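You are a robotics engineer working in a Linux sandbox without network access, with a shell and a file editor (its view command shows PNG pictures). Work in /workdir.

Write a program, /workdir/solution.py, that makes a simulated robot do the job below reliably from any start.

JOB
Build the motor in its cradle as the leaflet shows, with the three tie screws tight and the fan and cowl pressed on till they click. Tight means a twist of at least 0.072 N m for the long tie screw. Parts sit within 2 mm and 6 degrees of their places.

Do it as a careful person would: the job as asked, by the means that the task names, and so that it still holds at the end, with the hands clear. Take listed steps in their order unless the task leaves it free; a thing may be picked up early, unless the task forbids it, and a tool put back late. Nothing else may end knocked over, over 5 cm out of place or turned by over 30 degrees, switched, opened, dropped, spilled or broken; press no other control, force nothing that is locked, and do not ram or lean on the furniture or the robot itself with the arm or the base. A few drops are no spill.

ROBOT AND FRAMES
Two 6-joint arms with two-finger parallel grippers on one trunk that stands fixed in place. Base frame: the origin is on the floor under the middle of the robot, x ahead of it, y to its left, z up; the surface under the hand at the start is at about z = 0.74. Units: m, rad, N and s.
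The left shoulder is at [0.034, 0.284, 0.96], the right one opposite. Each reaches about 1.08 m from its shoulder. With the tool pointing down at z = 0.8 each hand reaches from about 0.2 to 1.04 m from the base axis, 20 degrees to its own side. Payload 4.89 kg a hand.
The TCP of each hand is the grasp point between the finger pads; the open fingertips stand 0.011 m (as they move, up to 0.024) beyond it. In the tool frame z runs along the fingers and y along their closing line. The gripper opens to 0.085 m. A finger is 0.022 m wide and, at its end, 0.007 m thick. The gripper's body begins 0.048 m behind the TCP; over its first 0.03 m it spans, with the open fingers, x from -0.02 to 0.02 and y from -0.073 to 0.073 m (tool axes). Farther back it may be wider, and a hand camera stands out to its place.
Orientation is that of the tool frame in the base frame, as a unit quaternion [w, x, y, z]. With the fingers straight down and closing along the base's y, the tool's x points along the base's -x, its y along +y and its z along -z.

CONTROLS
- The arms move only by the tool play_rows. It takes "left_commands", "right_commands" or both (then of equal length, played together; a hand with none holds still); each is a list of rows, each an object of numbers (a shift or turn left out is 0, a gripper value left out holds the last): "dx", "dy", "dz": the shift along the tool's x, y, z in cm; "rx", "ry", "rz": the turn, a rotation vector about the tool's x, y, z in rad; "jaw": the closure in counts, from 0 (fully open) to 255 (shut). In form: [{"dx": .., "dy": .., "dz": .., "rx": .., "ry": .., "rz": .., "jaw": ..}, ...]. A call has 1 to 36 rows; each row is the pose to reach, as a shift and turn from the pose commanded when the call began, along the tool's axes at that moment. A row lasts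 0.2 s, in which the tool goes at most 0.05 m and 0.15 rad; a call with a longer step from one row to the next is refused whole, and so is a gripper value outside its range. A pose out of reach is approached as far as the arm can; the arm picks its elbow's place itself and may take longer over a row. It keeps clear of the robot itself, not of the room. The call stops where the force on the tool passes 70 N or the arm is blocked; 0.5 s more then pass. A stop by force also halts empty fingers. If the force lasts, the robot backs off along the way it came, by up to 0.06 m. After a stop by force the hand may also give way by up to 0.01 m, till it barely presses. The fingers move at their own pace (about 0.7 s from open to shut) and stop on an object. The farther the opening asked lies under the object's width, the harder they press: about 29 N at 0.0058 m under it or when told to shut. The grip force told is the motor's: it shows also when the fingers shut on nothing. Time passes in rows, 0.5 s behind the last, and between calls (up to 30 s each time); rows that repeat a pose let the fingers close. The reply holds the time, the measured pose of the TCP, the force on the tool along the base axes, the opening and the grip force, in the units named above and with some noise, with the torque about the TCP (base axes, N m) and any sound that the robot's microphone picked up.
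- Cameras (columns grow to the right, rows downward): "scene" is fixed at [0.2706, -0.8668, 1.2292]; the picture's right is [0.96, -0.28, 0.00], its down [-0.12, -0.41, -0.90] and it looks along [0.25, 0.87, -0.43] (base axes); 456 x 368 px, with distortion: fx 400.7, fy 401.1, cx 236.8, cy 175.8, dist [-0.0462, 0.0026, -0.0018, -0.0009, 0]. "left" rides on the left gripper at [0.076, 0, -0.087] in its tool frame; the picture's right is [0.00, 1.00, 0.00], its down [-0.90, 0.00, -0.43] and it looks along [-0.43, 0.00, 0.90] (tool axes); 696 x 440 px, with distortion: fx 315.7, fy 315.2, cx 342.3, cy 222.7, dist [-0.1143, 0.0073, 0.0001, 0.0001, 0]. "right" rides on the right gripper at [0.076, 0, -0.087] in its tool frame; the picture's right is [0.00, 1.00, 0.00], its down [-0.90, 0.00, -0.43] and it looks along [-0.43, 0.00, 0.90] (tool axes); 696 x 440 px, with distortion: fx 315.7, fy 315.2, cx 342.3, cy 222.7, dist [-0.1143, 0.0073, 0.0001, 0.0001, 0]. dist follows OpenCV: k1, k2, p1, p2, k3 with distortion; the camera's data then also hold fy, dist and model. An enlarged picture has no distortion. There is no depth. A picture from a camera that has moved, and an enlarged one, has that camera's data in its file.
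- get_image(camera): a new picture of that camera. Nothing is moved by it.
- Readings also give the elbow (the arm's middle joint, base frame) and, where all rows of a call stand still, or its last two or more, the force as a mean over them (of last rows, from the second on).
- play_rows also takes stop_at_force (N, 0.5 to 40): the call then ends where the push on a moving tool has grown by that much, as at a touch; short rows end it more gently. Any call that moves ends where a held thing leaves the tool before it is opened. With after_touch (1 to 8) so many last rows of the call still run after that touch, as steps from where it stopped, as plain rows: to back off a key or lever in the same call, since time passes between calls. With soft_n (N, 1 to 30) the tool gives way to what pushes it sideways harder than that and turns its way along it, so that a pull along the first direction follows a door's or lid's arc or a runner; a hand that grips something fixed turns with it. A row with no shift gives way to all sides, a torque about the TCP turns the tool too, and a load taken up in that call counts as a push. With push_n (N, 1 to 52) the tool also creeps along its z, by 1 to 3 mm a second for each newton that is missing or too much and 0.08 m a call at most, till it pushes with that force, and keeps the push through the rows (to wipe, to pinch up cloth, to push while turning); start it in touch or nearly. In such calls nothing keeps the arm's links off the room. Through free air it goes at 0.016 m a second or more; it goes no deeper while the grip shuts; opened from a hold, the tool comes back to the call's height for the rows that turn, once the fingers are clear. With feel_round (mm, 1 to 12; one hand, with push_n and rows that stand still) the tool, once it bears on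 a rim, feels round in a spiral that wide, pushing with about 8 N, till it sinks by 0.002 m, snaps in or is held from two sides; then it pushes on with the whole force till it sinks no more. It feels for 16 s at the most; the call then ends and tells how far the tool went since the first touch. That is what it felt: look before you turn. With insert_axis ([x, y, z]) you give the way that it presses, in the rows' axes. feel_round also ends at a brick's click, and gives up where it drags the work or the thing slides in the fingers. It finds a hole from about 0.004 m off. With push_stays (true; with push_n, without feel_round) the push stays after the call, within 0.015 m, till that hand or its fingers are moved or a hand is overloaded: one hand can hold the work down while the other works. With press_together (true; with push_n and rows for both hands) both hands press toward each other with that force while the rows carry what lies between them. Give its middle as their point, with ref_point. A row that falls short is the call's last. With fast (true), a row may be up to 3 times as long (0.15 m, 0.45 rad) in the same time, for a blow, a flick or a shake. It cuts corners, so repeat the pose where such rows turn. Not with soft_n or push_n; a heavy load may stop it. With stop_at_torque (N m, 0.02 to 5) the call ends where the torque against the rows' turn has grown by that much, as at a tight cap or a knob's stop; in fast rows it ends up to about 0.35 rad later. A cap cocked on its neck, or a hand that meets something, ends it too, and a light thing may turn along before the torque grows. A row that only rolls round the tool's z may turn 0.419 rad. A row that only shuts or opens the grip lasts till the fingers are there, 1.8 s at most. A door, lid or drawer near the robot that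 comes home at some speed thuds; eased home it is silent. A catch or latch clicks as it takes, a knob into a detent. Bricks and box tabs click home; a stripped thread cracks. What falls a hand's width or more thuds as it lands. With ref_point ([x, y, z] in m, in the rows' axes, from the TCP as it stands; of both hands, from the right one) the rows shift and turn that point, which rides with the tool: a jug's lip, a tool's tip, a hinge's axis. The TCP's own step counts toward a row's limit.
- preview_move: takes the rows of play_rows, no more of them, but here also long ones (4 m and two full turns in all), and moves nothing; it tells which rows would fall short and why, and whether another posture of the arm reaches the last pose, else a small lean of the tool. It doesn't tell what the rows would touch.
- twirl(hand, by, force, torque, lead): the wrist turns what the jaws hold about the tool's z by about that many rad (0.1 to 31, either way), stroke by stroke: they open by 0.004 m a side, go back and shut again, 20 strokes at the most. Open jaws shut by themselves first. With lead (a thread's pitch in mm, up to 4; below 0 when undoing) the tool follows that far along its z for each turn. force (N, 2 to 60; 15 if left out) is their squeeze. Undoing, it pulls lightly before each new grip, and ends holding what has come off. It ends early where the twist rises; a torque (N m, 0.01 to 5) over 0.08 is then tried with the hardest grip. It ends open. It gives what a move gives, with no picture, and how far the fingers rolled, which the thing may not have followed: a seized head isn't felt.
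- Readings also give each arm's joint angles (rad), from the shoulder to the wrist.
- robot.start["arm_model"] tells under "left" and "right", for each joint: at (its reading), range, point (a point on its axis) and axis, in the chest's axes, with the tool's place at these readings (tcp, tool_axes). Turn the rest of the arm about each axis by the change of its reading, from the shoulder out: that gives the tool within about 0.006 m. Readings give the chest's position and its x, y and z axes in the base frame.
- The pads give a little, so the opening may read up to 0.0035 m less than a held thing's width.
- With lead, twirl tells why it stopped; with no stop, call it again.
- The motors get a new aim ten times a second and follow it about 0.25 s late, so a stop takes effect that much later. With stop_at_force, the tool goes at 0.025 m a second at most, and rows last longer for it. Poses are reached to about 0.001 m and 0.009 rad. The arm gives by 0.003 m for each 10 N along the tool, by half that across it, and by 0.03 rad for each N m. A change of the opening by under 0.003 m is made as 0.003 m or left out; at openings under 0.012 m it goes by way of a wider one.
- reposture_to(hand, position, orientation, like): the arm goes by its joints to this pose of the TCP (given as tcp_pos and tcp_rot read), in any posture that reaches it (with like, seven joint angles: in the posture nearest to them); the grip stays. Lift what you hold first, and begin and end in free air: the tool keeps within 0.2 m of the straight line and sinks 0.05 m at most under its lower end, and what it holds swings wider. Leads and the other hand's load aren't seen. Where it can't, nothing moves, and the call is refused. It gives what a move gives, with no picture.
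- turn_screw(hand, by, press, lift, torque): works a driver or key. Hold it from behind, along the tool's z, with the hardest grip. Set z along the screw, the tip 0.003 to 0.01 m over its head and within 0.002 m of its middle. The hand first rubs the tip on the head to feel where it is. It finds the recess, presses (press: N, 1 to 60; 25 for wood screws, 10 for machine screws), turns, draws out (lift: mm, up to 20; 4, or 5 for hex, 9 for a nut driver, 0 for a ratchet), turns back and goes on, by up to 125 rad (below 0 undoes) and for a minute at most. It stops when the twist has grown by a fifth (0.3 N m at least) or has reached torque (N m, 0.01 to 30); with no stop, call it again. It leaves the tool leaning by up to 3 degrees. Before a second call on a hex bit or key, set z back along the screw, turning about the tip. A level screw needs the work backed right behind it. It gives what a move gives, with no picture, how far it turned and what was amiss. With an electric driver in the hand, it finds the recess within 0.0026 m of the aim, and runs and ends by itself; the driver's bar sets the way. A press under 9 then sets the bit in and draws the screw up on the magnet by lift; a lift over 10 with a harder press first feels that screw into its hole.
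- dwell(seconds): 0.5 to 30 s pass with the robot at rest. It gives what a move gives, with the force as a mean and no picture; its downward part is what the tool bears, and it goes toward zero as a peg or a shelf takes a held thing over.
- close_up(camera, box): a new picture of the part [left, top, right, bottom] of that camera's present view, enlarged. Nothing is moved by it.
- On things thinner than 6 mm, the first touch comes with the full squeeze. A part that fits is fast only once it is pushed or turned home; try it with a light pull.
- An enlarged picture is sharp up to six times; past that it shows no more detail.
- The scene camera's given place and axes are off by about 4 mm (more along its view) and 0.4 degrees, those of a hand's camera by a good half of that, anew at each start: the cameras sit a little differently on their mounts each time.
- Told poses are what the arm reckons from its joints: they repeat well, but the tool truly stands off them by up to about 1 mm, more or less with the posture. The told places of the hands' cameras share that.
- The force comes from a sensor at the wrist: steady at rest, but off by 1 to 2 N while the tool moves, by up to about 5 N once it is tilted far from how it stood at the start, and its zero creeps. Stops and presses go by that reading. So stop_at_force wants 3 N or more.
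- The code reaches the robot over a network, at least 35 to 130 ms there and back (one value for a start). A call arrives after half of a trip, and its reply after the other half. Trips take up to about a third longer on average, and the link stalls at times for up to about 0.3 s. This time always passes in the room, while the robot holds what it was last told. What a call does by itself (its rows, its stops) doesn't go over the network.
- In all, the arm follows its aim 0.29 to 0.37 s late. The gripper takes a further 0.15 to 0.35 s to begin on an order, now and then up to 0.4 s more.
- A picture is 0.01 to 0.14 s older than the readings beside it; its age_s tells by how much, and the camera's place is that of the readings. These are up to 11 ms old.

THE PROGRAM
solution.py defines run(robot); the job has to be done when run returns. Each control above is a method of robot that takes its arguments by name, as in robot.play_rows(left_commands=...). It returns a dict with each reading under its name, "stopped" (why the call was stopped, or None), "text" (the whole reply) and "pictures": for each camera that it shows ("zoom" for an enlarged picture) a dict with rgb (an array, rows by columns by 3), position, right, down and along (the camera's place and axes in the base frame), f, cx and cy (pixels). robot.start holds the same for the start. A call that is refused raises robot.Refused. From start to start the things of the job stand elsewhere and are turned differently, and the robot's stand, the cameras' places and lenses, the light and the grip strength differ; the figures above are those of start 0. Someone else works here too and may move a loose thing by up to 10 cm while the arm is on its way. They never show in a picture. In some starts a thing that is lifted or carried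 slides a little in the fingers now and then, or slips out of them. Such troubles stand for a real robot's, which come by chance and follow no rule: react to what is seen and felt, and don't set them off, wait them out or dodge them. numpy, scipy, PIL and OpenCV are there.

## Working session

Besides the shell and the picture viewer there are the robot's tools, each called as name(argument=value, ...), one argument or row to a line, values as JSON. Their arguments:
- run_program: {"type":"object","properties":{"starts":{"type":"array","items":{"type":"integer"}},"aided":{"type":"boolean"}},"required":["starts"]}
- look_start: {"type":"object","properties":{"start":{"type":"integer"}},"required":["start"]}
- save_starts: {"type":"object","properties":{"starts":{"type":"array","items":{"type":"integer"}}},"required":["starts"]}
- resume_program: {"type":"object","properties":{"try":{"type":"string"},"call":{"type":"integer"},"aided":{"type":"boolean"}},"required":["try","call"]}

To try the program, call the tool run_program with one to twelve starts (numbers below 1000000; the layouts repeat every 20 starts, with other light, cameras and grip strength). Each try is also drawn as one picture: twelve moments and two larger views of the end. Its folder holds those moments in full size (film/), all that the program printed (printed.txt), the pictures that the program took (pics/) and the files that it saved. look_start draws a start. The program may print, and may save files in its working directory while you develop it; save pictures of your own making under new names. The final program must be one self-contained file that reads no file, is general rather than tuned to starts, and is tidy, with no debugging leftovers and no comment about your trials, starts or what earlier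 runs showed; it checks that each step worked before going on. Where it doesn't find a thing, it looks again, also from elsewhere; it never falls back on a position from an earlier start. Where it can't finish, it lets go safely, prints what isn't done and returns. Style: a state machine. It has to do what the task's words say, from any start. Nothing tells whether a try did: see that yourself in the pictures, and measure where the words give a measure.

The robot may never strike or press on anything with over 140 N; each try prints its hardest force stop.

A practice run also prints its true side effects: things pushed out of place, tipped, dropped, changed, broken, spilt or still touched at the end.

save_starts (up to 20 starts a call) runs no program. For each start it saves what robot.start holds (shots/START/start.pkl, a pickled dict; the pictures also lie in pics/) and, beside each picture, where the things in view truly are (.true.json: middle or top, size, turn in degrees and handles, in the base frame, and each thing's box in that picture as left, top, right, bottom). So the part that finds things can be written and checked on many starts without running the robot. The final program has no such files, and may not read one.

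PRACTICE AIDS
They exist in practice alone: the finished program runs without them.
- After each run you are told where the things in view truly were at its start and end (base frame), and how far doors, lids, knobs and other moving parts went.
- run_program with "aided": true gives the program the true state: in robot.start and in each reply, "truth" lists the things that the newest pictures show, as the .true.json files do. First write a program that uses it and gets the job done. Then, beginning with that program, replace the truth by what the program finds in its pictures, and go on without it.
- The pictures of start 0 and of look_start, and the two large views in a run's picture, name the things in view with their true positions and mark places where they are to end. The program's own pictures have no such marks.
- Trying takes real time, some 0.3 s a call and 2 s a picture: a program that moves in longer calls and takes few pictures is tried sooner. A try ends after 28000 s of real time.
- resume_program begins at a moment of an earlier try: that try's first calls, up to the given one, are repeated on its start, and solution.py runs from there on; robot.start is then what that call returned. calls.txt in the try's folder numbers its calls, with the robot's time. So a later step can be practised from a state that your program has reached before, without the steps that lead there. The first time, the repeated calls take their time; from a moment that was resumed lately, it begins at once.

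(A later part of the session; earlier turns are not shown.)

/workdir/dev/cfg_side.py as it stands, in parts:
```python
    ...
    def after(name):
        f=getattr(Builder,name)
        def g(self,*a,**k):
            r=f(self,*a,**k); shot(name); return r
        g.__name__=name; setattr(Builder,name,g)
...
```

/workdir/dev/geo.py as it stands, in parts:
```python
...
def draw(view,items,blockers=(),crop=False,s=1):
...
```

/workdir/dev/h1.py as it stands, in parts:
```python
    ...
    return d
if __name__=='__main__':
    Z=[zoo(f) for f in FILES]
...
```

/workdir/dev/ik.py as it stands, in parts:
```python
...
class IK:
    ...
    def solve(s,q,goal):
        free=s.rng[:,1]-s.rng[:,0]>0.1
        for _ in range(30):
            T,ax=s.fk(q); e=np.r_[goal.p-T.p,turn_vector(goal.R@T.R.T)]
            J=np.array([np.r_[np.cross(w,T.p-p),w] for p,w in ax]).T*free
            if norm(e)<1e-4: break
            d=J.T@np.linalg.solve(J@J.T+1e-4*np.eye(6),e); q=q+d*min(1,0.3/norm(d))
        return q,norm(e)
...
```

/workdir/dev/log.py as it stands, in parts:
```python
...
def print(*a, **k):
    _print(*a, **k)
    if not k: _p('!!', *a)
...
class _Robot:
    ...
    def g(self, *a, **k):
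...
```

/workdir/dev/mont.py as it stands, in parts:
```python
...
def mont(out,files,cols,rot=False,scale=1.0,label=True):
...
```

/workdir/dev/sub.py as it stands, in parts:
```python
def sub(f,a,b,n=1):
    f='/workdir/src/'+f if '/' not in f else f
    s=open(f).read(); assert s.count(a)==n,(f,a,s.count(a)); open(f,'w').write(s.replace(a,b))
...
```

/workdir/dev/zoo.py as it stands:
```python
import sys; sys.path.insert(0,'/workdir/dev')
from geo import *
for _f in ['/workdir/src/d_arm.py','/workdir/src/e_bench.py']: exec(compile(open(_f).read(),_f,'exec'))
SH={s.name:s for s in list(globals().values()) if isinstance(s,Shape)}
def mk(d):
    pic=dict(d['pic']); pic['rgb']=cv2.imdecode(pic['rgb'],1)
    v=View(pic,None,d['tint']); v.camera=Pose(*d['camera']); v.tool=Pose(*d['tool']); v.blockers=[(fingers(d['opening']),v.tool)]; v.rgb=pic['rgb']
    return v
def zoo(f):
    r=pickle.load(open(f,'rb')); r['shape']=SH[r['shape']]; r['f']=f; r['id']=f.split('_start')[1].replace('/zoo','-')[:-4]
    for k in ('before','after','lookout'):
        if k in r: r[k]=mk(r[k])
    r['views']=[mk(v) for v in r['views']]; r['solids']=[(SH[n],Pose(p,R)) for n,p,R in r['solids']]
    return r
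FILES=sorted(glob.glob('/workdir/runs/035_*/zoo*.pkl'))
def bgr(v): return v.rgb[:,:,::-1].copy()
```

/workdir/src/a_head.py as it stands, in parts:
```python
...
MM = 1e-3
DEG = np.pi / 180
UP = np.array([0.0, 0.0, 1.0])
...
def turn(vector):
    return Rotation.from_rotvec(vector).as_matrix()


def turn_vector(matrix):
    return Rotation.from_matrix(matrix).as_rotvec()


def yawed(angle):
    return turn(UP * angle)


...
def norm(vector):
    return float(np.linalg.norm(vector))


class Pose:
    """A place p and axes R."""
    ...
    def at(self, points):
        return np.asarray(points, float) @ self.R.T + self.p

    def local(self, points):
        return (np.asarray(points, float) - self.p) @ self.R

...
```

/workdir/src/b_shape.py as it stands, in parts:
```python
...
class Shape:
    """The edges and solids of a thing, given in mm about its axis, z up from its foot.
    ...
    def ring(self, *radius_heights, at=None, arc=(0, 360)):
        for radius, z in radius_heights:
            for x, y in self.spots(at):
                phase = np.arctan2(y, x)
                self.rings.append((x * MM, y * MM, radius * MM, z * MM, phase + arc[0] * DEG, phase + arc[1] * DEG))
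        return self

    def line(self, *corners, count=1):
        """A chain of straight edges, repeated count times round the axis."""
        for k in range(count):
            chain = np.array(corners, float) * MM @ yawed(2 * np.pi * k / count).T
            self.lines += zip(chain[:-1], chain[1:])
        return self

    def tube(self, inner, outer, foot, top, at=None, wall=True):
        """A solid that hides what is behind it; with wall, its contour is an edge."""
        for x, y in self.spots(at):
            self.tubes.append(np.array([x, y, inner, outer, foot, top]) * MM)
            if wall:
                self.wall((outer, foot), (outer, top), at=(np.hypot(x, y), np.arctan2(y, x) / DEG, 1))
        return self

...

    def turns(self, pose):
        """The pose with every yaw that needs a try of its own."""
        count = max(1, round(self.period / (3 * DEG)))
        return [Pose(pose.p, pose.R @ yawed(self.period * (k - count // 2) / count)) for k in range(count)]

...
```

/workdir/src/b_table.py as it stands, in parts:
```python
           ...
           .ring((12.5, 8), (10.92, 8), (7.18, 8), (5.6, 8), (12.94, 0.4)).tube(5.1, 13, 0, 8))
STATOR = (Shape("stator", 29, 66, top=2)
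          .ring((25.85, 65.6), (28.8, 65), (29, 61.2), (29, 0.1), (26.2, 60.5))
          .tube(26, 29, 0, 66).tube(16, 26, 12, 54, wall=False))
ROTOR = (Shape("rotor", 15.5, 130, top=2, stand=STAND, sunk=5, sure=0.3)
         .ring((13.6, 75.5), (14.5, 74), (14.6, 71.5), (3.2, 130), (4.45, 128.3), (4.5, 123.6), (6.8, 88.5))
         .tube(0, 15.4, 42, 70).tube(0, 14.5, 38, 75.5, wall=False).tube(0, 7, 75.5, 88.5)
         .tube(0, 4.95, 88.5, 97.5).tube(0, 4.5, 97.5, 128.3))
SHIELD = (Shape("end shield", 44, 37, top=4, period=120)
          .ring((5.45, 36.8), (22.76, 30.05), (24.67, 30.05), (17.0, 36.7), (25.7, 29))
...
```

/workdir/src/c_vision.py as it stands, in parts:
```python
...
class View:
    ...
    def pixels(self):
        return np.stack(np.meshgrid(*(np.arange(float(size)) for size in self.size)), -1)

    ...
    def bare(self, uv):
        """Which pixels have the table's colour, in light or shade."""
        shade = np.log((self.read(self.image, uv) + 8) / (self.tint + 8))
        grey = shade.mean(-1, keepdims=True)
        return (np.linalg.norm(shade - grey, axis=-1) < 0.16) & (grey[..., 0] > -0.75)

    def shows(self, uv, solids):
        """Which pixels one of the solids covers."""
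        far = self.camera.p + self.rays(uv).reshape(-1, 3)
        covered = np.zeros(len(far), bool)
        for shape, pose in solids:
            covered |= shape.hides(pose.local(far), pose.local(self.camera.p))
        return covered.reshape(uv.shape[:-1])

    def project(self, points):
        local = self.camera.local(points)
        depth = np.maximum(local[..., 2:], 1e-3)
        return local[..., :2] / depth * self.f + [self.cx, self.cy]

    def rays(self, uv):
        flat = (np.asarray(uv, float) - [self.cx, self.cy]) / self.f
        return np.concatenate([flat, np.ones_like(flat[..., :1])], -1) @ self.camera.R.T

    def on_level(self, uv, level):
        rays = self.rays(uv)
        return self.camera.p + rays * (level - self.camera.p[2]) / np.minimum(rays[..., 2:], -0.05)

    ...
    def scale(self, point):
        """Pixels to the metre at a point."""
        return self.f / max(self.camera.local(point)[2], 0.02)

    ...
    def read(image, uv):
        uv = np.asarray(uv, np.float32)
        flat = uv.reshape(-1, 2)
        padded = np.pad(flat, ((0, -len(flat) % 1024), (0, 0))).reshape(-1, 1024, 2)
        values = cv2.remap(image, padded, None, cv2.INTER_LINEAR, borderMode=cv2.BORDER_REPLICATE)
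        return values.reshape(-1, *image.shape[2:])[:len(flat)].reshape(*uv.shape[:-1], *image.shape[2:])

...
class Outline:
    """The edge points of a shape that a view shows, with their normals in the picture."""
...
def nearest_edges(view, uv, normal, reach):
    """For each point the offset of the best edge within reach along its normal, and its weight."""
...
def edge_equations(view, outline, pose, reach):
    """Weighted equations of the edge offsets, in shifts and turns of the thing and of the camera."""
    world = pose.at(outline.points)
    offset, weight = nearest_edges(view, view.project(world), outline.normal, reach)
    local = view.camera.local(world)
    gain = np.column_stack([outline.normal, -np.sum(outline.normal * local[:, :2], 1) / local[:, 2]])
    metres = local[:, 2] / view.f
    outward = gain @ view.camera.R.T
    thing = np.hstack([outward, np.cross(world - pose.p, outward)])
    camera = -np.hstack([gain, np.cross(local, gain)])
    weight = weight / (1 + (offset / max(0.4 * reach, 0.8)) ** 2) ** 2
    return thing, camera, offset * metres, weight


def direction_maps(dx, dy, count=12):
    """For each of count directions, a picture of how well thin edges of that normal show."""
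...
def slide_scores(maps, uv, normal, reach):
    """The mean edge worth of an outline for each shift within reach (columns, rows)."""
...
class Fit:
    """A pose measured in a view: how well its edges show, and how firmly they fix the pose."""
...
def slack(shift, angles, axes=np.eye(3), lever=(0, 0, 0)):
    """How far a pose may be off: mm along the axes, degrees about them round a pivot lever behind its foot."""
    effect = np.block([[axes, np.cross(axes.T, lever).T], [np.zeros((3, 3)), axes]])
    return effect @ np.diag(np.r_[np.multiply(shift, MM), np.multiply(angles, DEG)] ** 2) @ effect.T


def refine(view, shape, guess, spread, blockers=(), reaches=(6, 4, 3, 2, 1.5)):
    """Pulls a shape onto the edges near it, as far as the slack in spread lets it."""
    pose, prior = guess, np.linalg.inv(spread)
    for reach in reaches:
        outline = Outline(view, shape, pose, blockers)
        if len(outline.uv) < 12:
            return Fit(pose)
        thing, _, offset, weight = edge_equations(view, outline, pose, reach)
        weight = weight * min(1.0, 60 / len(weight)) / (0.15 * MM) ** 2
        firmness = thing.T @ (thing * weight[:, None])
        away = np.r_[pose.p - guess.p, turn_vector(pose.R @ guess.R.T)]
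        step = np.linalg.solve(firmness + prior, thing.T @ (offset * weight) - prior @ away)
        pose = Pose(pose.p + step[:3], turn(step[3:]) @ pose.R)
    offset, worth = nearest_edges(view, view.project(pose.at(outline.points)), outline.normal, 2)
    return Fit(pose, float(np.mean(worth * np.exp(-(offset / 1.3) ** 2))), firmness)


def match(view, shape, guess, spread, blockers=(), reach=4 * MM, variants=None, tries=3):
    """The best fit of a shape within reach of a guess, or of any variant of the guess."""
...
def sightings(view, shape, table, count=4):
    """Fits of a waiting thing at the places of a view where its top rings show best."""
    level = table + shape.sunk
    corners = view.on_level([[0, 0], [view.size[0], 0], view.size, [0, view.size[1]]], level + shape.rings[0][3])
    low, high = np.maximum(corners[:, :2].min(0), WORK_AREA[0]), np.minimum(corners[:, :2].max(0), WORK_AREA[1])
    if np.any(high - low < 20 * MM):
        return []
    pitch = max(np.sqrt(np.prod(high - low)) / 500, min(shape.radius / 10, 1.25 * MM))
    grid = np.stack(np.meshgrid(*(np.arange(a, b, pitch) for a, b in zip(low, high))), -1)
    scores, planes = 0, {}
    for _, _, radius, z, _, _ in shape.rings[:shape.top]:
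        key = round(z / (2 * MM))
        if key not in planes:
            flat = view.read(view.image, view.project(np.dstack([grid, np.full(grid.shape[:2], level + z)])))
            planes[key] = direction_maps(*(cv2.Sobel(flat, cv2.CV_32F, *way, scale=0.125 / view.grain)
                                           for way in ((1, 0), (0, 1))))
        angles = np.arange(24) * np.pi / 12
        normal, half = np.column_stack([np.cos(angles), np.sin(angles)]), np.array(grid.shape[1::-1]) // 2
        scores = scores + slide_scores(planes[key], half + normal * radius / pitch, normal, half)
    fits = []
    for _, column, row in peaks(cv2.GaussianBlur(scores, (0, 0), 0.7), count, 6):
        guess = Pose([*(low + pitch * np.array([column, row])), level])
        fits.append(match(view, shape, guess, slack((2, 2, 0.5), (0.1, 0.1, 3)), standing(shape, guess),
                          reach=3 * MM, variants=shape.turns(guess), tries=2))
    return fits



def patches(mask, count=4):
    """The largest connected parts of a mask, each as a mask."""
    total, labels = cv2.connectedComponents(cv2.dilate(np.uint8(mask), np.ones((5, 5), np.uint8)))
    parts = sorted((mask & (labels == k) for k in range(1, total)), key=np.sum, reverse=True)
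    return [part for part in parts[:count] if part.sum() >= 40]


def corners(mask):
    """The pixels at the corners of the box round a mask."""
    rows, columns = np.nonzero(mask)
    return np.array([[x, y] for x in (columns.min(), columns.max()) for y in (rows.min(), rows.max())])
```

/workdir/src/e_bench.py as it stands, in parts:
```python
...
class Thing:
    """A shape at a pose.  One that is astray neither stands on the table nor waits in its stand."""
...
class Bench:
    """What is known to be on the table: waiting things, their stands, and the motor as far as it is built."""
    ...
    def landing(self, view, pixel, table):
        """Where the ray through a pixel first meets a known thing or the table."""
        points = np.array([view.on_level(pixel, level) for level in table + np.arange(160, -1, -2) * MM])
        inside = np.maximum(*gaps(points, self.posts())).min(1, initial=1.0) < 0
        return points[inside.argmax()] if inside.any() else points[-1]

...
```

View /workdir/v/a.jpg

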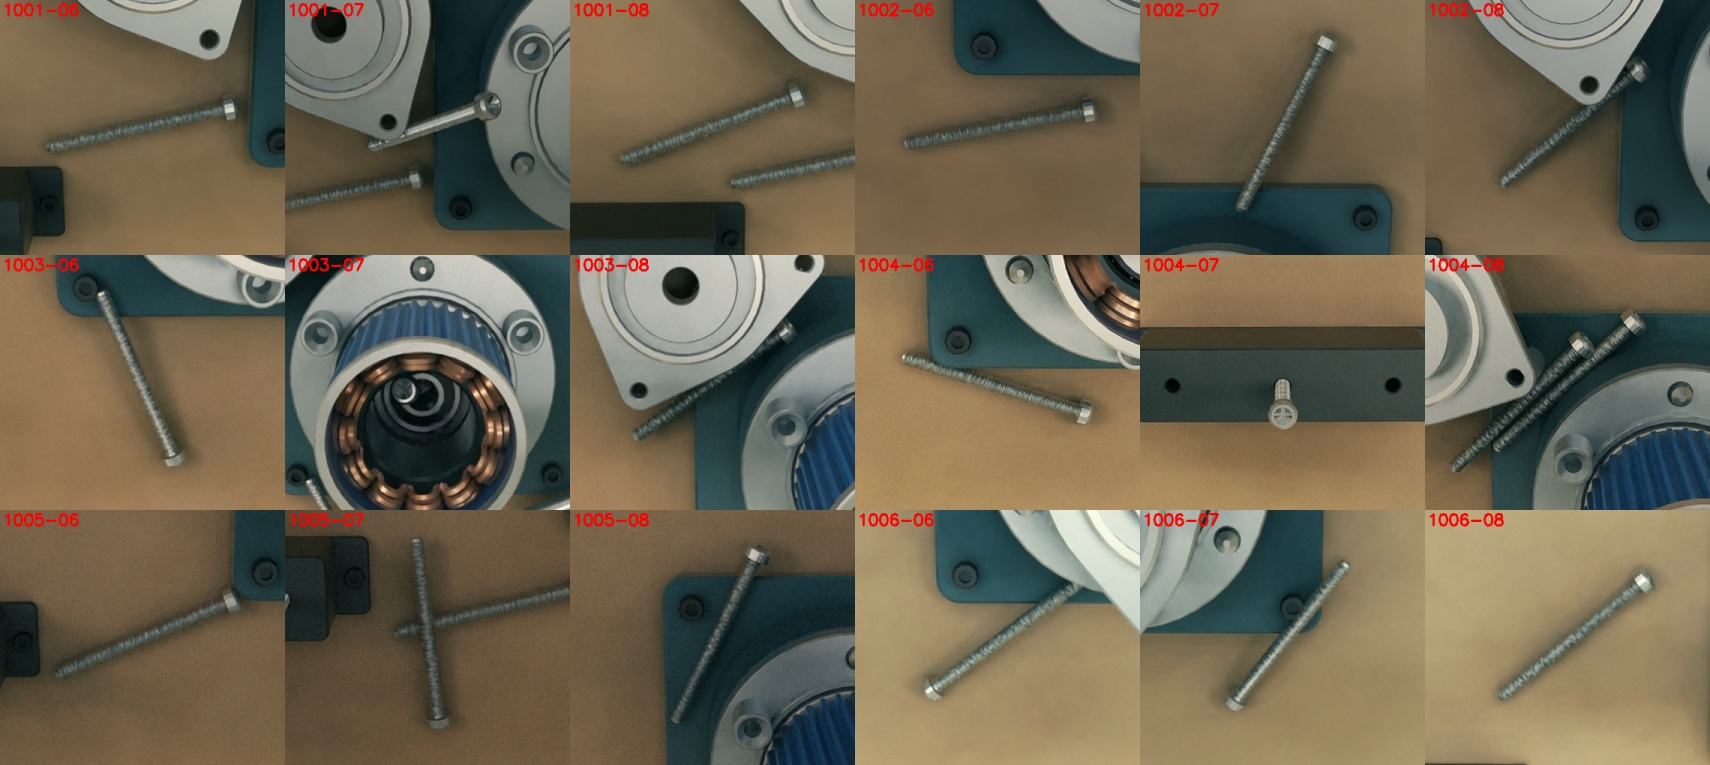

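```bash
cd /workdir/dev && python3 - <<'E'
from zoo import *
out=[]
def rect(v,c,ang,z,L,W,s,half):
    a=np.array([np.cos(ang),np.sin(ang),0]); b=np.cross(UP,a)
    X,Y=np.meshgrid(np.arange(-10,L+10,1/s),np.arange(W,-W,-1/s))
    P=np.array([*c[:2],z])+(X[...,None]-half)*MM*a+Y[...,None]*MM*b
    im=np.uint8(v.read(np.float32(v.rgb),v.project(P)))[:,:,::-1].copy()
    for x in range(0,L+1,10):
        u=int((x+10)*s); cv2.line(im,(u,0),(u,14),(0,0,255),1); cv2.putText(im,str(x),(u+2,26),0,0.4,(0,0,255),1); cv2.line(im,(u,im.shape[0]-14),(u,im.shape[0]),(0,0,255),1)
    for y in range(-15,16,5): cv2.line(im,(0,int((W-y)*s)),(25,int((W-y)*s)),(0,0,255),1)
    return im
for f,ang,L,half in (('1002/zoo03',180,130,65),('1003/zoo03',-68,130,65),('1004/zoo09',94,210,103),('1005/zoo09',86,210,103)):
    r=zoo('/workdir/runs/035_start'+f+'.pkl'); t=r['truth']; print(t)
    out.append(rect(r['views'][1],np.array(t['centre']),ang*DEG,t['centre'][2],L,22,7,half))
mont('/workdir/v/a.jpg',out,1)
Z=[zoo(f) for f in FILES]
ims=[]
for r in Z:
    if r['id'] in '1001-01 1002-02 1004-05 1005-05 1002-10 1002-12 1003-11 1006-12 1001-12'.split():
      for v in r['views'][1:]:
        im=bgr(v); c=v.project(np.array(r['truth']['centre'])).astype(int); x=int(np.clip(c[0]-190,0,696-380)); y=int(np.clip(c[1]-170,0,440-340))
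        im=im[y:y+340,x:x+380].copy(); cv2.putText(im,r['id'],(3,20),0,0.7,(0,0,255),2); ims.append(im)
mont('/workdir/v/b.jpg',ims,6,scale=0.75)
E
```

```text
{'name': 'motor rotor', 'centre': [0.4, 0.231, 0.756], 'size': [0.031, 0.031, 0.13], 'yaw': 89.0, 'tilt': 90, 'foot_top_z': [0.734, 0.777]}
{'name': 'motor rotor', 'centre': [0.497, 0.119, 0.756], 'size': [0.031, 0.031, 0.13], 'yaw': -158.0, 'tilt': 90, 'foot_top_z': [0.734, 0.777]}
{'name': 'cross screwdriver', 'centre': [0.595, 0.065, 0.755], 'size': [0.204, 0.034, 0.031], 'yaw': -86.0, 'tilt': 0, 'foot_top_z': [0.74, 0.771], 'handles': [[0.591, 0.121, 0.755]]}
{'name': 'cross screwdriver', 'centre': [0.356, 0.025, 0.755], 'size': [0.204, 0.034, 0.031], 'yaw': -94.0, 'tilt': 0, 'foot_top_z': [0.74, 0.771], 'handles': [[0.359, 0.081, 0.755]]}
```

View /workdir/v/a.jpg

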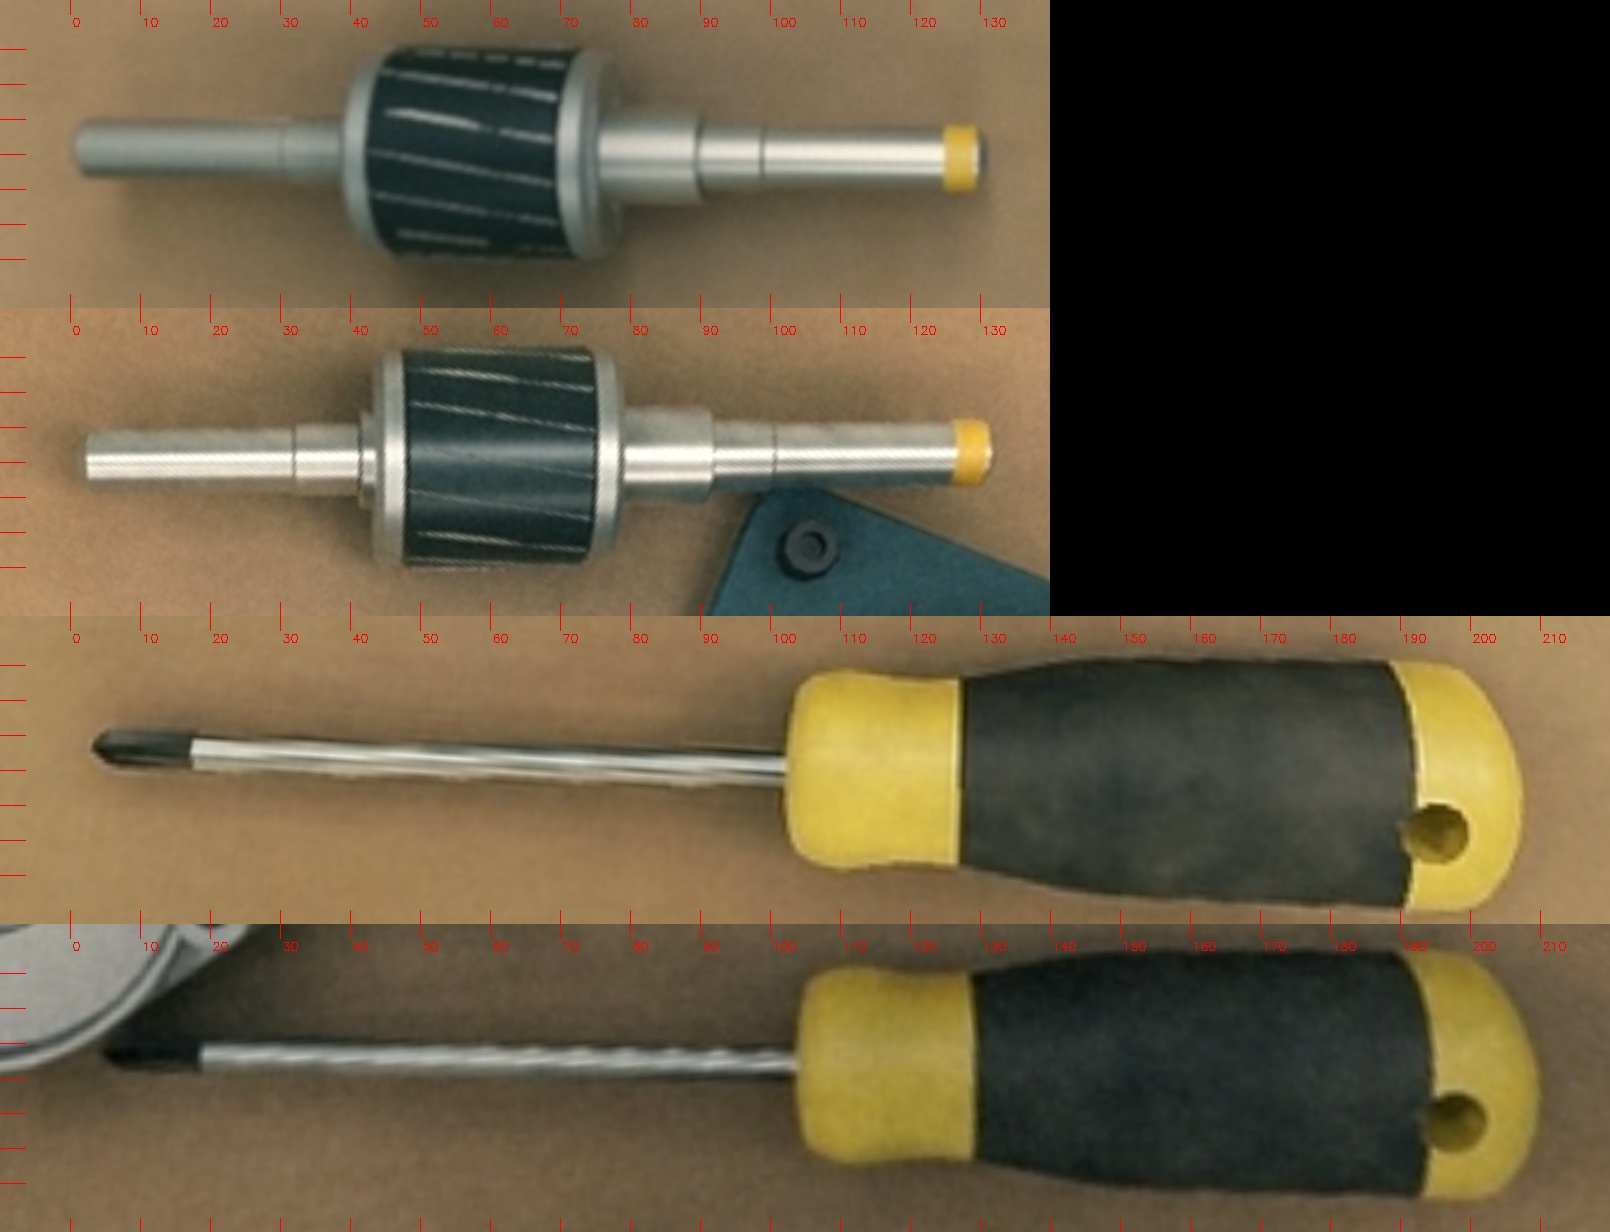

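View /workdir/v/b.jpg

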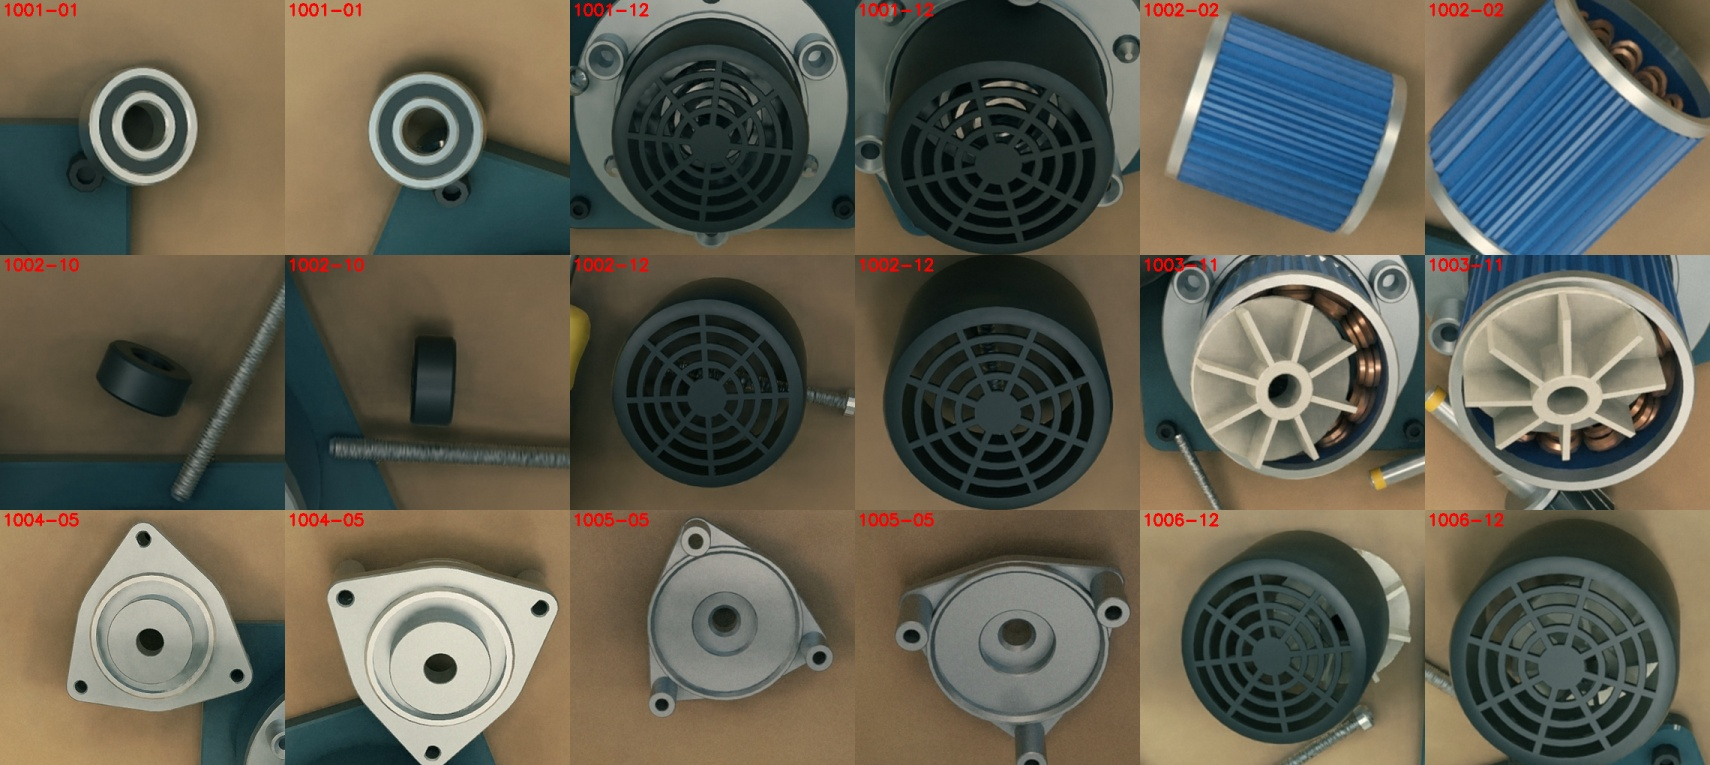

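```bash
cd /workdir && cp -r src dev/src_035 && cat dev/sub.py && cd dev && python3 - <<'E'
from sub import *
sub('b_table.py','''         .ring((13.6, 75.5), (14.5, 74), (14.6, 71.5), (3.2, 130), (4.45, 128.3), (4.5, 123.6), (6.8, 88.5))
         .tube(0, 15.4, 42, 70).tube(0, 14.5, 38, 75.5, wall=False).tube(0, 7, 75.5, 88.5)
         .tube(0, 4.95, 88.5, 97.5).tube(0, 4.5, 97.5, 128.3))''','''         .ring((13.6, 75.5), (14.5, 74), (14.6, 71.5), (3.2, 130), (4.45, 128.3), (4.5, 123.6), (6.8, 88.5))
         .ring((15.3, 45), (14, 41.5), (3.8, 0.3)).tube(0, 4, 0.3, 30).tube(0, 5, 30, 41.5)
         .tube(0, 15.4, 45, 70).tube(0, 14.3, 41.5, 75.5, wall=False).tube(0, 7, 75.5, 88.5)
         .tube(0, 4.95, 88.5, 97.5).tube(0, 4.5, 97.5, 128.3))''')
sub('b_table.py','''STATOR = (Shape("stator", 29, 66, top=2)
          .ring((25.85, 65.6), (28.8, 65), (29, 61.2), (29, 0.1), (26.2, 60.5))''','''STATOR = (Shape("stator", 29, 66, top=2, reversible=True)
          .ring((25.85, 65.6), (28.8, 65), (29, 61.2), (29, 0.1), (26.2, 60.5), (29, 4.8), (25.85, 0.4))''')
sub('c_vision.py','''def refine(view, shape, guess, spread, blockers=(), reaches=(6, 4, 3, 2, 1.5)):
    """Pulls a shape onto the edges near it, as far as the slack in spread lets it."""
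    pose, prior = guess, np.linalg.inv(spread)
    for reach in reaches:
        outline = Outline(view, shape, pose, blockers)
        if len(outline.uv) < 12:
            return Fit(pose)
        thing, _, offset, weight = edge_equations(view, outline, pose, reach)
        weight = weight * min(1.0, 60 / len(weight)) / (0.15 * MM) ** 2
        firmness = thing.T @ (thing * weight[:, None])
        away = np.r_[pose.p - guess.p, turn_vector(pose.R @ guess.R.T)]
        step = np.linalg.solve(firmness + prior, thing.T @ (offset * weight) - prior @ away)
        pose = Pose(pose.p + step[:3], turn(step[3:]) @ pose.R)
    offset, worth = nearest_edges(view, view.project(pose.at(outline.points)), outline.normal, 2)
    return Fit(pose, float(np.mean(worth * np.exp(-(offset / 1.3) ** 2))), firmness)
''','''def refine(view, shape, guess, spread, blockers=(), reaches=(6, 4, 3, 2, 1.5)):
    """Pulls a shape onto the edges near it, as far as the slack in spread lets it."""
    pose, prior = guess, np.linalg.inv(spread)
    for reach in reaches:
        outline = Outline(view, shape, pose, blockers)
        if len(outline.uv) < 12:
            return Fit(pose)
        effect, offset, weight = edge_equations(view, outline, pose, reach)
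        weight = weight * min(1.0, 60 / len(weight)) / (0.15 * MM) ** 2
        firmness = effect.T @ (effect * weight[:, None])
        away = np.r_[pose.p - guess.p, turn_vector(pose.R @ guess.R.T)]
        step = np.linalg.solve(firmness + prior, effect.T @ (offset * weight) - prior @ away)
        pose = Pose(pose.p + step[:3], turn(step[3:]) @ pose.R)
    offset, worth = nearest_edges(view, view.project(pose.at(outline.points)), outline.normal, 2)
    return Fit(pose, float(np.mean(worth * np.exp(-(offset / 1.3) ** 2))), firmness)
''')
sub('c_vision.py','''    """Weighted equations of the edge offsets, in shifts and turns of the thing and of the camera."""''','''    """Weighted equations of the edge offsets, in shifts and turns of the thing."""''')
sub('c_vision.py','''    metres = local[:, 2] / view.f
    outward = gain @ view.camera.R.T
    thing = np.hstack([outward, np.cross(world - pose.p, outward)])
    camera = -np.hstack([gain, np.cross(local, gain)])
    weight = weight / (1 + (offset / max(0.4 * reach, 0.8)) ** 2) ** 2
    return thing, camera, offset * metres, weight''','''    outward = gain @ view.camera.R.T
    weight = weight / (1 + (offset / max(0.4 * reach, 0.8)) ** 2) ** 2
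    return np.hstack([outward, np.cross(world - pose.p, outward)]), offset * local[:, 2] / view.f, weight''')
sub('c_vision.py','''    return fits



def patches(''','''    return fits


def changes(before, after, table):
    """Which pixels of a view show something that an earlier view from the same place didn't."""
    uv, near = after.pixels(), np.ones((3, 3), np.uint8)
    new = np.log(after.image + 12)
    old = np.log(before.read(before.image, before.project(after.on_level(uv, table + 30 * MM))) + 12)
    old += np.median(new - old, axis=(0, 1))
    change = np.maximum(new - cv2.dilate(old, near), cv2.erode(old, near) - new).max(-1)
    hand = cv2.dilate(np.uint8(after.shows(uv, after.blockers)), near, iterations=6)
    return (change > 0.09) & ~after.bare(uv) & (hand == 0)


def hunt(view, shape, patch, levels, blockers, count=8):
    """Fits of a thing that rests in any way on one of the levels, about where the view shows a patch."""
    middle = np.argwhere(patch).mean(0)[::-1]
    span = np.hypot(shape.height, shape.radius) * view.scale(view.on_level(middle, min(levels)))
    shrink = min(max(70 / span, 1.4 / (shape.radius / np.hypot(shape.height, shape.radius) * span) * 3), 1) if False else min(80 / max(span, 2 * shape.radius * view.scale(view.on_level(middle, min(levels)))), 1)
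    small, weight = (cv2.resize(image, None, fx=shrink, fy=shrink, interpolation=cv2.INTER_AREA)
                     for image in (view.image, np.float32(patch)))
    small = cv2.GaussianBlur(small, (0, 0), 0.8)
    maps = direction_maps(*(cv2.Sobel(small, cv2.CV_32F, *way, scale=0.125 / view.grain) for way in ((1, 0), (0, 1))))
    maps = np.array([cv2.GaussianBlur(one, (0, 0), 0.8) for one in maps])
    maps = maps * (0.5 + 0.5 * cv2.dilate(weight, np.ones((5, 5), np.uint8))) - 0.12
    found, total = [], 1500
    for level in levels:
        for k in np.arange(total // (1 + shape.reversible)):
            axes = yawed(2.4 * k) @ turn([0, np.arccos(1 - (2 * k + 1) / total), 0])
            height = level + shape.resting(axes)
            pose = Pose(view.on_level(middle, height) - axes @ shape.middle, axes)
            outline = Outline(view, shape, pose, spacing=4 / shrink)
            scores = slide_scores(maps, (outline.uv + 0.5) * shrink - 0.5, outline.normal, (36, 36))
            shift = (np.unravel_index(scores.argmax(), scores.shape)[::-1] - np.array(36)) / shrink
            found.append((scores.max() * len(outline.uv) ** 0.7, view.on_level(middle + shift, height), axes))
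    found.sort(key=lambda item: -item[0])
    fits = []
    while found and len(fits) < count:
        _, place, axes = found[0]
        found = [item for item in found if item[2][:, 2] @ axes[:, 2] < np.cos(14 * DEG) or norm(item[1] - place) > 8 * MM]
        guess = Pose(place - axes @ shape.middle, axes)
        spread = slack((3, 3, 3), (5, 5, 5), lever=-axes @ shape.middle)
        fit = match(view, shape, guess, spread, blockers, 3 * MM, shape.turns(guess), tries=2)
        fits.append(refine(view, shape, fit.pose, spread, blockers))
    return fits


def patches(''')
sub('b_shape.py','''    def turns(self, pose):''','''    def resting(self, axes):
        """How high its middle is over a level that it rests on with these axes."""
        up = axes[2]
        return -min(up @ ([x, y, z] - self.middle) - outer * norm(up[:2])
                    for x, y, _, outer, *ends in self.tubes for z in ends)

    def turns(self, pose):''')
E
cat > h2.py <<'E'
from zoo import *
import time
from multiprocessing import Pool
def truth_axis(r):
    t=r['truth']; return t['tilt']
def one(f):
    r=zoo(f); t=r.get('truth'); sh=r['shape']
    if not t or len(r['views'])<2: return None
    b=Bench(); b.built=[Thing(*s) for s in r['solids']]
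    a,v=r['after'],r['views'][0]
    m=changes(r['before'],a,r['table']); P=patches(m)
    c=a.project(np.array(t['centre']))
    d=[np.linalg.norm(np.argwhere(p)[:,::-1]-c,axis=1).min() for p in P]
    head='%-8s %-11s tilt %3d patches %s'%(r['id'],sh.name,t['tilt'],[(int(p.sum()),int(x)) for p,x in zip(P,d)])
    if not P or min(d)>40: return head,bgr(v)
    p=P[int(np.argmin(d))]
    patch=a.read(np.float32(p),a.project(v.camera.p+v.rays(v.pixels())))>0.5
    if not patch.any(): return head,bgr(v)
    land=b.landing(a,np.argwhere(p).mean(0)[::-1],r['table'])[2]
    levels=[r['table']]+[land]*bool(land>r['table']+0.008)
    t0=time.time(); fits=hunt(v,sh,patch,levels,r['solids']); t0=time.time()-t0
    pickle.dump([(f.pose.p,f.pose.R,f.score,f.firmness) for f in fits],open('/tmp/h_%s.pkl'%r['id'],'wb'))
    s=' '.join('%.2f/%d/%d'%(f.score,norm(f.pose.at(sh.middle)-t['centre'])/MM,f.pose.tilt/DEG) for f in fits)
    best=max(fits,key=lambda f:f.score)
    im=draw(v,[(sh,best.pose)],r['solids']); cv2.putText(im,r['id'],(3,30),0,1,(0,0,255),2)
    return head+' t%.0f\n     '%t0+s,im
if __name__=='__main__':
    F=[f for f in FILES if not sys.argv[1:] or any(a in f.replace('/zoo','-') for a in sys.argv[1:])]
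    out=[o for o in Pool(2).map(one,F) if o]
    for o in out: print(o[0])
    mont('/workdir/v/a.jpg',[o[1] for o in out],8,scale=0.33)
E
OMP_NUM_THREADS=1 OPENBLAS_NUM_THREADS=1 python3 h2.py
```

```text
def sub(f,a,b,n=1):
    f='/workdir/src/'+f if '/' not in f else f
    s=open(f).read(); assert s.count(a)==n,(f,a,s.count(a)); open(f,'w').write(s.replace(a,b))
def between(f,a,b,new):
    f='/workdir/src/'+f if '/' not in f else f
    s=open(f).read(); i=s.index(a); j=s.index(b,i); open(f,'w').write(s[:i]+new+s[j:])
1001-01  bearing     tilt  29 patches [(394, 0), (341, 339), (217, 405), (101, 222)] t3
     0.83/1/28 0.56/4/50 0.38/1/20 0.31/2/34 0.36/1/17 0.30/5/56 0.35/5/38 0.32/2/42
1001-02  stator      tilt   0 patches [(2094, 0)] t4
     0.65/0/0 0.24/16/27 0.31/28/60 0.39/35/66 0.31/7/10 0.33/12/37 0.23/13/12 0.25/7/69
1001-03  rotor       tilt  90 patches [(1465, 0), (571, 132), (461, 37)] t5
     0.51/4/90 0.35/11/100 0.22/49/33 0.34/1/77 0.51/4/90 0.19/54/20 0.08/38/84 0.31/6/73
1001-04  bearing     tilt   0 patches [(271, 71), (76, 393)]
1001-05  end shield  tilt   0 patches [(3848, 0), (117, 462), (109, 308), (99, 267)] t9
     0.41/6/11 0.42/11/11 0.34/13/22 0.83/7/0 0.31/16/24 0.33/13/15 0.26/23/42 0.39/9/9
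1001-06  tie screw   tilt  88 patches [(106, 65), (85, 191), (73, 2), (56, 243)] t3
     0.34/10/103 0.42/10/65 0.24/21/58 0.27/26/130 0.39/26/135 0.44/4/97 0.44/4/75 0.26/50/30
1001-07  tie screw   tilt  47 patches [(218, 0), (158, 34), (98, 68)] t3
     0.33/33/82 0.31/37/95 0.23/30/75 0.36/4/42 0.32/4/141 0.46/7/167 0.33/22/101 0.19/8/152
1001-08  tie screw   tilt  88 patches [(155, 0), (81, 68)] t3
     0.24/32/83 0.49/5/77 0.22/38/77 0.39/19/117 0.27/9/107 0.34/34/154 0.27/32/153 0.29/4/92
1001-09  screwdriver tilt 173 patches [(1998, 0), (449, 159), (238, 33), (177, 177)] t3
     0.43/22/101 0.39/17/81 0.35/23/101 0.34/70/118 0.41/60/121 0.29/21/71 0.23/107/147 0.24/72/60
1001-10  seal        tilt   0 patches [(117, 345), (69, 299), (46, 272)]
1001-11  fan         tilt   0 patches [(1671, 0), (59, 331), (54, 409)] t5
     0.50/5/8 0.52/10/8 0.47/1/9 0.43/9/17 0.37/7/20 0.34/10/26 0.33/10/49 0.45/15/67
1001-12  cowl        tilt   0 patches [(2618, 0), (220, 191), (174, 379), (169, 220)] t13
     0.28/28/70 0.34/35/86 0.35/32/72 0.20/36/76 0.25/35/70 0.20/27/89 0.23/31/83 0.41/28/70
1002-02  stator      tilt  90 patches [(2814, 0), (40, 215)] t4
     0.69/0/90 0.44/1/88 0.22/7/74 0.18/14/38 0.21/13/90 0.19/8/77 0.14/23/29 0.21/14/25
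1002-03  rotor       tilt  90 patches [(1973, 103), (1958, 0), (610, 82)] t5
     0.21/47/40 0.33/4/94 0.13/38/119 0.13/42/111 0.11/43/109 0.22/53/31 0.24/11/108 0.22/44/41
1002-04  bearing     tilt 180 patches [(1597, 47), (383, 0)] t3
     0.78/0/0 0.59/3/53 0.41/2/26 0.42/2/7 0.38/5/15 0.37/6/34 0.41/7/46 0.36/2/15
1002-05  end shield  tilt   0 patches [(3455, 0)] t9
     0.36/12/14 0.38/9/14 0.45/10/8 0.79/7/0 0.36/15/15 0.35/13/26 0.26/25/40 0.30/18/24
1002-06  tie screw   tilt  88 patches [(80, 121), (58, 7)] t3
     0.29/47/68 0.43/20/125 0.43/15/66 0.10/33/111 0.44/7/86 0.34/5/97 0.37/9/104 0.42/31/138
1002-07  tie screw   tilt  95 patches [(307, 0), (124, 186), (51, 354), (42, 401)] t3
     0.63/3/109 0.53/3/95 0.60/5/113 0.47/9/50 0.33/2/82 0.30/31/91 0.57/1/92 0.52/16/134
1002-08  tie screw   tilt  80 patches [(272, 0), (93, 62), (68, 197)] t3
     0.28/28/90 0.27/9/65 0.17/35/83 0.15/31/85 0.25/36/82 0.27/21/136 0.31/28/155 0.27/17/54
1002-09  screwdriver tilt 101 patches [(1248, 0), (190, 180), (83, 283), (72, 166)] t4
     0.37/26/69 0.32/25/69 0.33/21/68 0.33/29/68 0.48/10/80 0.22/85/156 0.25/77/128 0.30/88/140
1002-10  seal        tilt  90 patches [(236, 0)] t3
     0.53/1/89 0.51/2/85 0.26/11/88 0.17/1/30 0.24/7/78 0.19/3/53 0.19/2/46 0.22/1/71
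1002-12  cowl        tilt   6 patches [(1705, 0)] t8
     0.62/1/5 0.28/14/93 0.31/13/96 0.46/12/84 0.21/16/74 0.29/21/78 0.17/17/117 0.27/22/88
1003-03  rotor       tilt  90 patches [(1182, 0), (546, 134), (47, 172), (44, 225)] t5
     0.30/14/112 0.22/47/30 0.20/50/27 0.28/9/102 0.22/48/16 0.29/6/73 0.22/45/35 0.49/4/90
1003-04  bearing     tilt 180 patches [(387, 0), (157, 302)] t3
     0.78/2/0 0.59/3/67 0.42/7/10 0.35/8/60 0.39/3/11 0.37/8/13 0.34/5/13 0.33/4/29
1003-05  end shield  tilt   0 patches [(3813, 0), (90, 84)] t9
     0.87/5/0 0.42/12/13 0.38/10/17 0.34/13/20 0.40/13/16 0.87/5/0 0.31/20/35 0.33/14/26
1003-06  tie screw   tilt  96 patches [(129, 0), (92, 25), (91, 133)] t3
     0.20/2/95 0.35/21/127 0.32/6/89 0.32/3/105 0.34/5/74 0.23/1/78 0.31/6/103 0.24/31/142
1003-07  tie screw   tilt  16 patches [(161, 2), (160, 235), (132, 136), (123, 401)] t5
     0.51/10/10 0.00/45/93 0.38/10/169 0.56/19/17 0.53/12/10 0.00/42/72 0.38/48/74 0.32/102/16
1003-08  tie screw   tilt  86 patches [(136, 30), (134, 6), (133, 219), (105, 93)] t3
     0.22/31/84 0.24/36/87 0.22/41/91 0.24/32/90 0.23/32/90 0.23/20/140 0.29/24/5 0.11/22/81
1003-09  screwdriver tilt  84 patches [(2884, 0), (224, 64), (218, 187), (51, 285)] t4
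     0.48/27/85 0.42/9/68 0.17/116/162 0.40/48/153 0.34/6/74 0.41/23/57 0.38/29/54 0.24/41/131
1003-10  seal        tilt  90 patches [(299, 206), (177, 0), (134, 91)] t3
     0.35/2/86 0.29/5/76 0.26/12/83 0.30/8/90 0.61/1/89 0.27/7/62 0.18/1/41 0.20/2/77
1003-11  fan         tilt  17 patches [(1842, 0)] t12
     0.33/8/9 0.34/8/10 0.31/12/20 0.31/13/27 0.32/18/34 0.33/9/14 0.27/14/30 0.27/12/22
1004-04  bearing     tilt  27 patches [(732, 250), (420, 0), (171, 262), (69, 348)] t3
     0.80/1/26 0.53/4/53 0.33/1/38 0.32/4/44 0.39/1/16 0.33/3/10 0.33/5/40 0.29/3/13
1004-05  end shield  tilt   8 patches [(3620, 0), (75, 70), (42, 84)] t9
     0.51/6/4 0.40/13/14 0.28/14/32 0.52/8/14 0.32/10/17 0.39/5/8 0.32/23/48 0.27/20/28
1004-06  tie screw   tilt  88 patches [(85, 75), (74, 175), (51, 196), (48, 0)] t3
     0.39/40/67 0.46/40/67 0.35/47/67 0.38/35/24 0.11/30/100 0.19/31/111 0.37/43/158 0.29/29/39
1004-07  tie screw   tilt   0 patches [(344, 88), (308, 219), (284, 155), (153, 245)]
1004-08  tie screw   tilt  88 patches [(405, 1), (98, 238), (91, 129), (68, 265)] t3
     0.25/38/91 0.17/33/85 0.34/14/54 0.29/17/134 0.24/23/90 0.27/17/115 0.34/14/133 0.46/21/90
1004-09  screwdriver tilt   0 patches [(904, 1), (202, 275), (111, 166), (85, 60)] t4
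     0.42/7/83 0.36/89/145 0.28/88/144 0.20/76/54 0.25/68/127 0.33/6/90 0.35/13/81 0.16/110/107
1004-10  seal        tilt   0 patches [(270, 0), (72, 360), (46, 101)] t3
     0.84/1/0 0.45/2/10 0.40/6/59 0.47/2/8 0.60/1/5 0.51/2/6 0.34/7/64 0.34/2/29
1004-11  fan         tilt   0 patches [(450, 0), (450, 163), (270, 246), (117, 125)] t6
     0.32/8/8 0.35/8/8 0.29/6/14 0.22/10/26 0.27/9/11 0.21/10/131 0.27/11/19 0.30/22/44
1004-12  cowl        tilt   0 patches [(3108, 0), (177, 331), (97, 114), (73, 309)] t8
     0.72/1/0 0.41/16/91 0.35/19/88 0.32/5/9 0.27/7/9 0.36/23/66 0.25/8/14 0.31/26/117
1005-05  end shield  tilt 180 patches [(2233, 0), (206, 406), (124, 384), (89, 398)]
1005-06  tie screw   tilt  88 patches [(347, 183), (133, 217), (126, 176), (99, 89)]
1005-07  tie screw   tilt  93 patches [(359, 200), (308, 147), (147, 0), (102, 162)] t3
     0.24/44/62 0.15/36/108 0.31/28/109 0.40/32/144 0.45/3/94 0.40/13/111 0.15/36/109 0.22/26/131
1005-08  tie screw   tilt  90 patches [(469, 0), (456, 233), (320, 261), (107, 239)] t5
     0.34/2/88 0.40/5/91 0.40/6/91 0.11/32/85 0.14/30/89 0.35/37/84 0.26/29/133 0.34/24/120
1005-09  screwdriver tilt   0 patches [(3310, 1), (590, 291), (184, 294), (97, 323)] t4
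     0.40/13/97 0.42/18/98 0.40/73/86 0.42/54/114 0.39/73/130 0.20/72/73 0.34/53/101 0.17/73/77
1006-06  tie screw   tilt  96 patches [(103, 101), (45, 325)]
1006-07  tie screw   tilt  99 patches [(140, 0), (98, 135)] t3
     0.53/40/68 0.17/32/107 0.39/2/89 0.27/3/74 0.25/13/121 0.34/13/121 0.29/4/84 0.28/5/108
1006-08  tie screw   tilt  88 patches [(275, 217), (153, 201), (71, 92), (64, 211)]
1006-09  screwdriver tilt 101 patches [(1462, 0), (239, 179), (133, 172), (80, 184)] t4
     0.38/12/85 0.38/14/94 0.33/2/86 0.43/52/59 0.22/82/82 0.47/68/124 0.27/84/69 0.32/115/101
1006-10  seal        tilt  90 patches [(171, 436), (74, 415), (62, 426)]
1006-11  fan         tilt   0 patches [(1040, 0), (70, 274)] t6
     0.83/1/0 0.66/3/2 0.40/8/23 0.47/9/27 0.61/4/3 0.40/6/17 0.40/5/12 0.33/11/22
1006-12  cowl        tilt  13 patches [(2931, 0)] t8
     0.21/33/109 0.34/13/88 0.61/1/13 0.49/13/88 0.22/21/90 0.21/12/82 0.24/4/5 0.17/12/109
```

```bash
cd /workdir/dev && cat > h3.py <<'E'
from zoo import *
ims=[]
for f in FILES:
    if not any(a in f.replace('/zoo','-') for a in sys.argv[1:]): continue
    r=zoo(f); a,b=r['after'],r['before']; uv=a.pixels()
    new=np.log(a.image+12); old=np.log(b.read(b.image,b.project(a.on_level(uv,r['table']+0.03)))+12); old+=np.median(new-old,axis=(0,1))
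    d=new-old; g=d.mean(-1); ch=np.linalg.norm(d-g[...,None],axis=-1)
    sh=np.log((a.image+8)/(a.tint+8)); ch2=np.linalg.norm(sh-sh.mean(-1,keepdims=True),axis=-1)
    c=a.project(np.array(r['truth']['centre'])).astype(int); x=int(np.clip(c[0]-70,0,696-140)); y=int(np.clip(c[1]-60,0,440-120))
    crop=lambda m:(m if m.ndim==3 else np.dstack([np.uint8(np.clip(m,0,255))]*3))[y:y+120,x:x+140].copy()
    im=crop(bgr(a)); cv2.putText(im,r['id'],(3,12),0,0.4,(0,0,255),1)
    ims+=[im,crop(128+g*300),crop(ch*1000),crop(ch2*1000)]
    print(r['id'],np.percentile(ch[:250],[50,90,99]).round(3),np.percentile(ch2[:250],[25,50,75]).round(3))
mont('/workdir/v/a.jpg',ims,8,scale=1.5)
E
python3 h3.py 1006-08 1006-06 1005-06 1004-06 1002-06 1001-06 1004-11 1001-04 1003-03 1004-09
```

```text
1001-04 [0.01 0.02 0.06] [0.01 0.02 0.04]
1001-06 [0.01 0.01 0.06] [0.02 0.03 0.04]
1002-06 [0.01 0.01 0.05] [0.01 0.02 0.04]
1003-03 [0.01 0.02 0.2 ] [0.01 0.02 0.03]
1004-06 [0.01 0.01 0.05] [0.02 0.03 0.04]
1004-09 [0.01 0.02 0.06] [0.02 0.03 0.04]
1004-11 [0.01 0.02 0.09] [0.02 0.03 0.06]
1005-06 [0.01 0.02 0.06] [0.02 0.02 0.04]
1006-06 [0.01 0.01 0.03] [0.02 0.04 0.05]
1006-08 [0.01 0.01 0.04] [0.02 0.04 0.05]
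```

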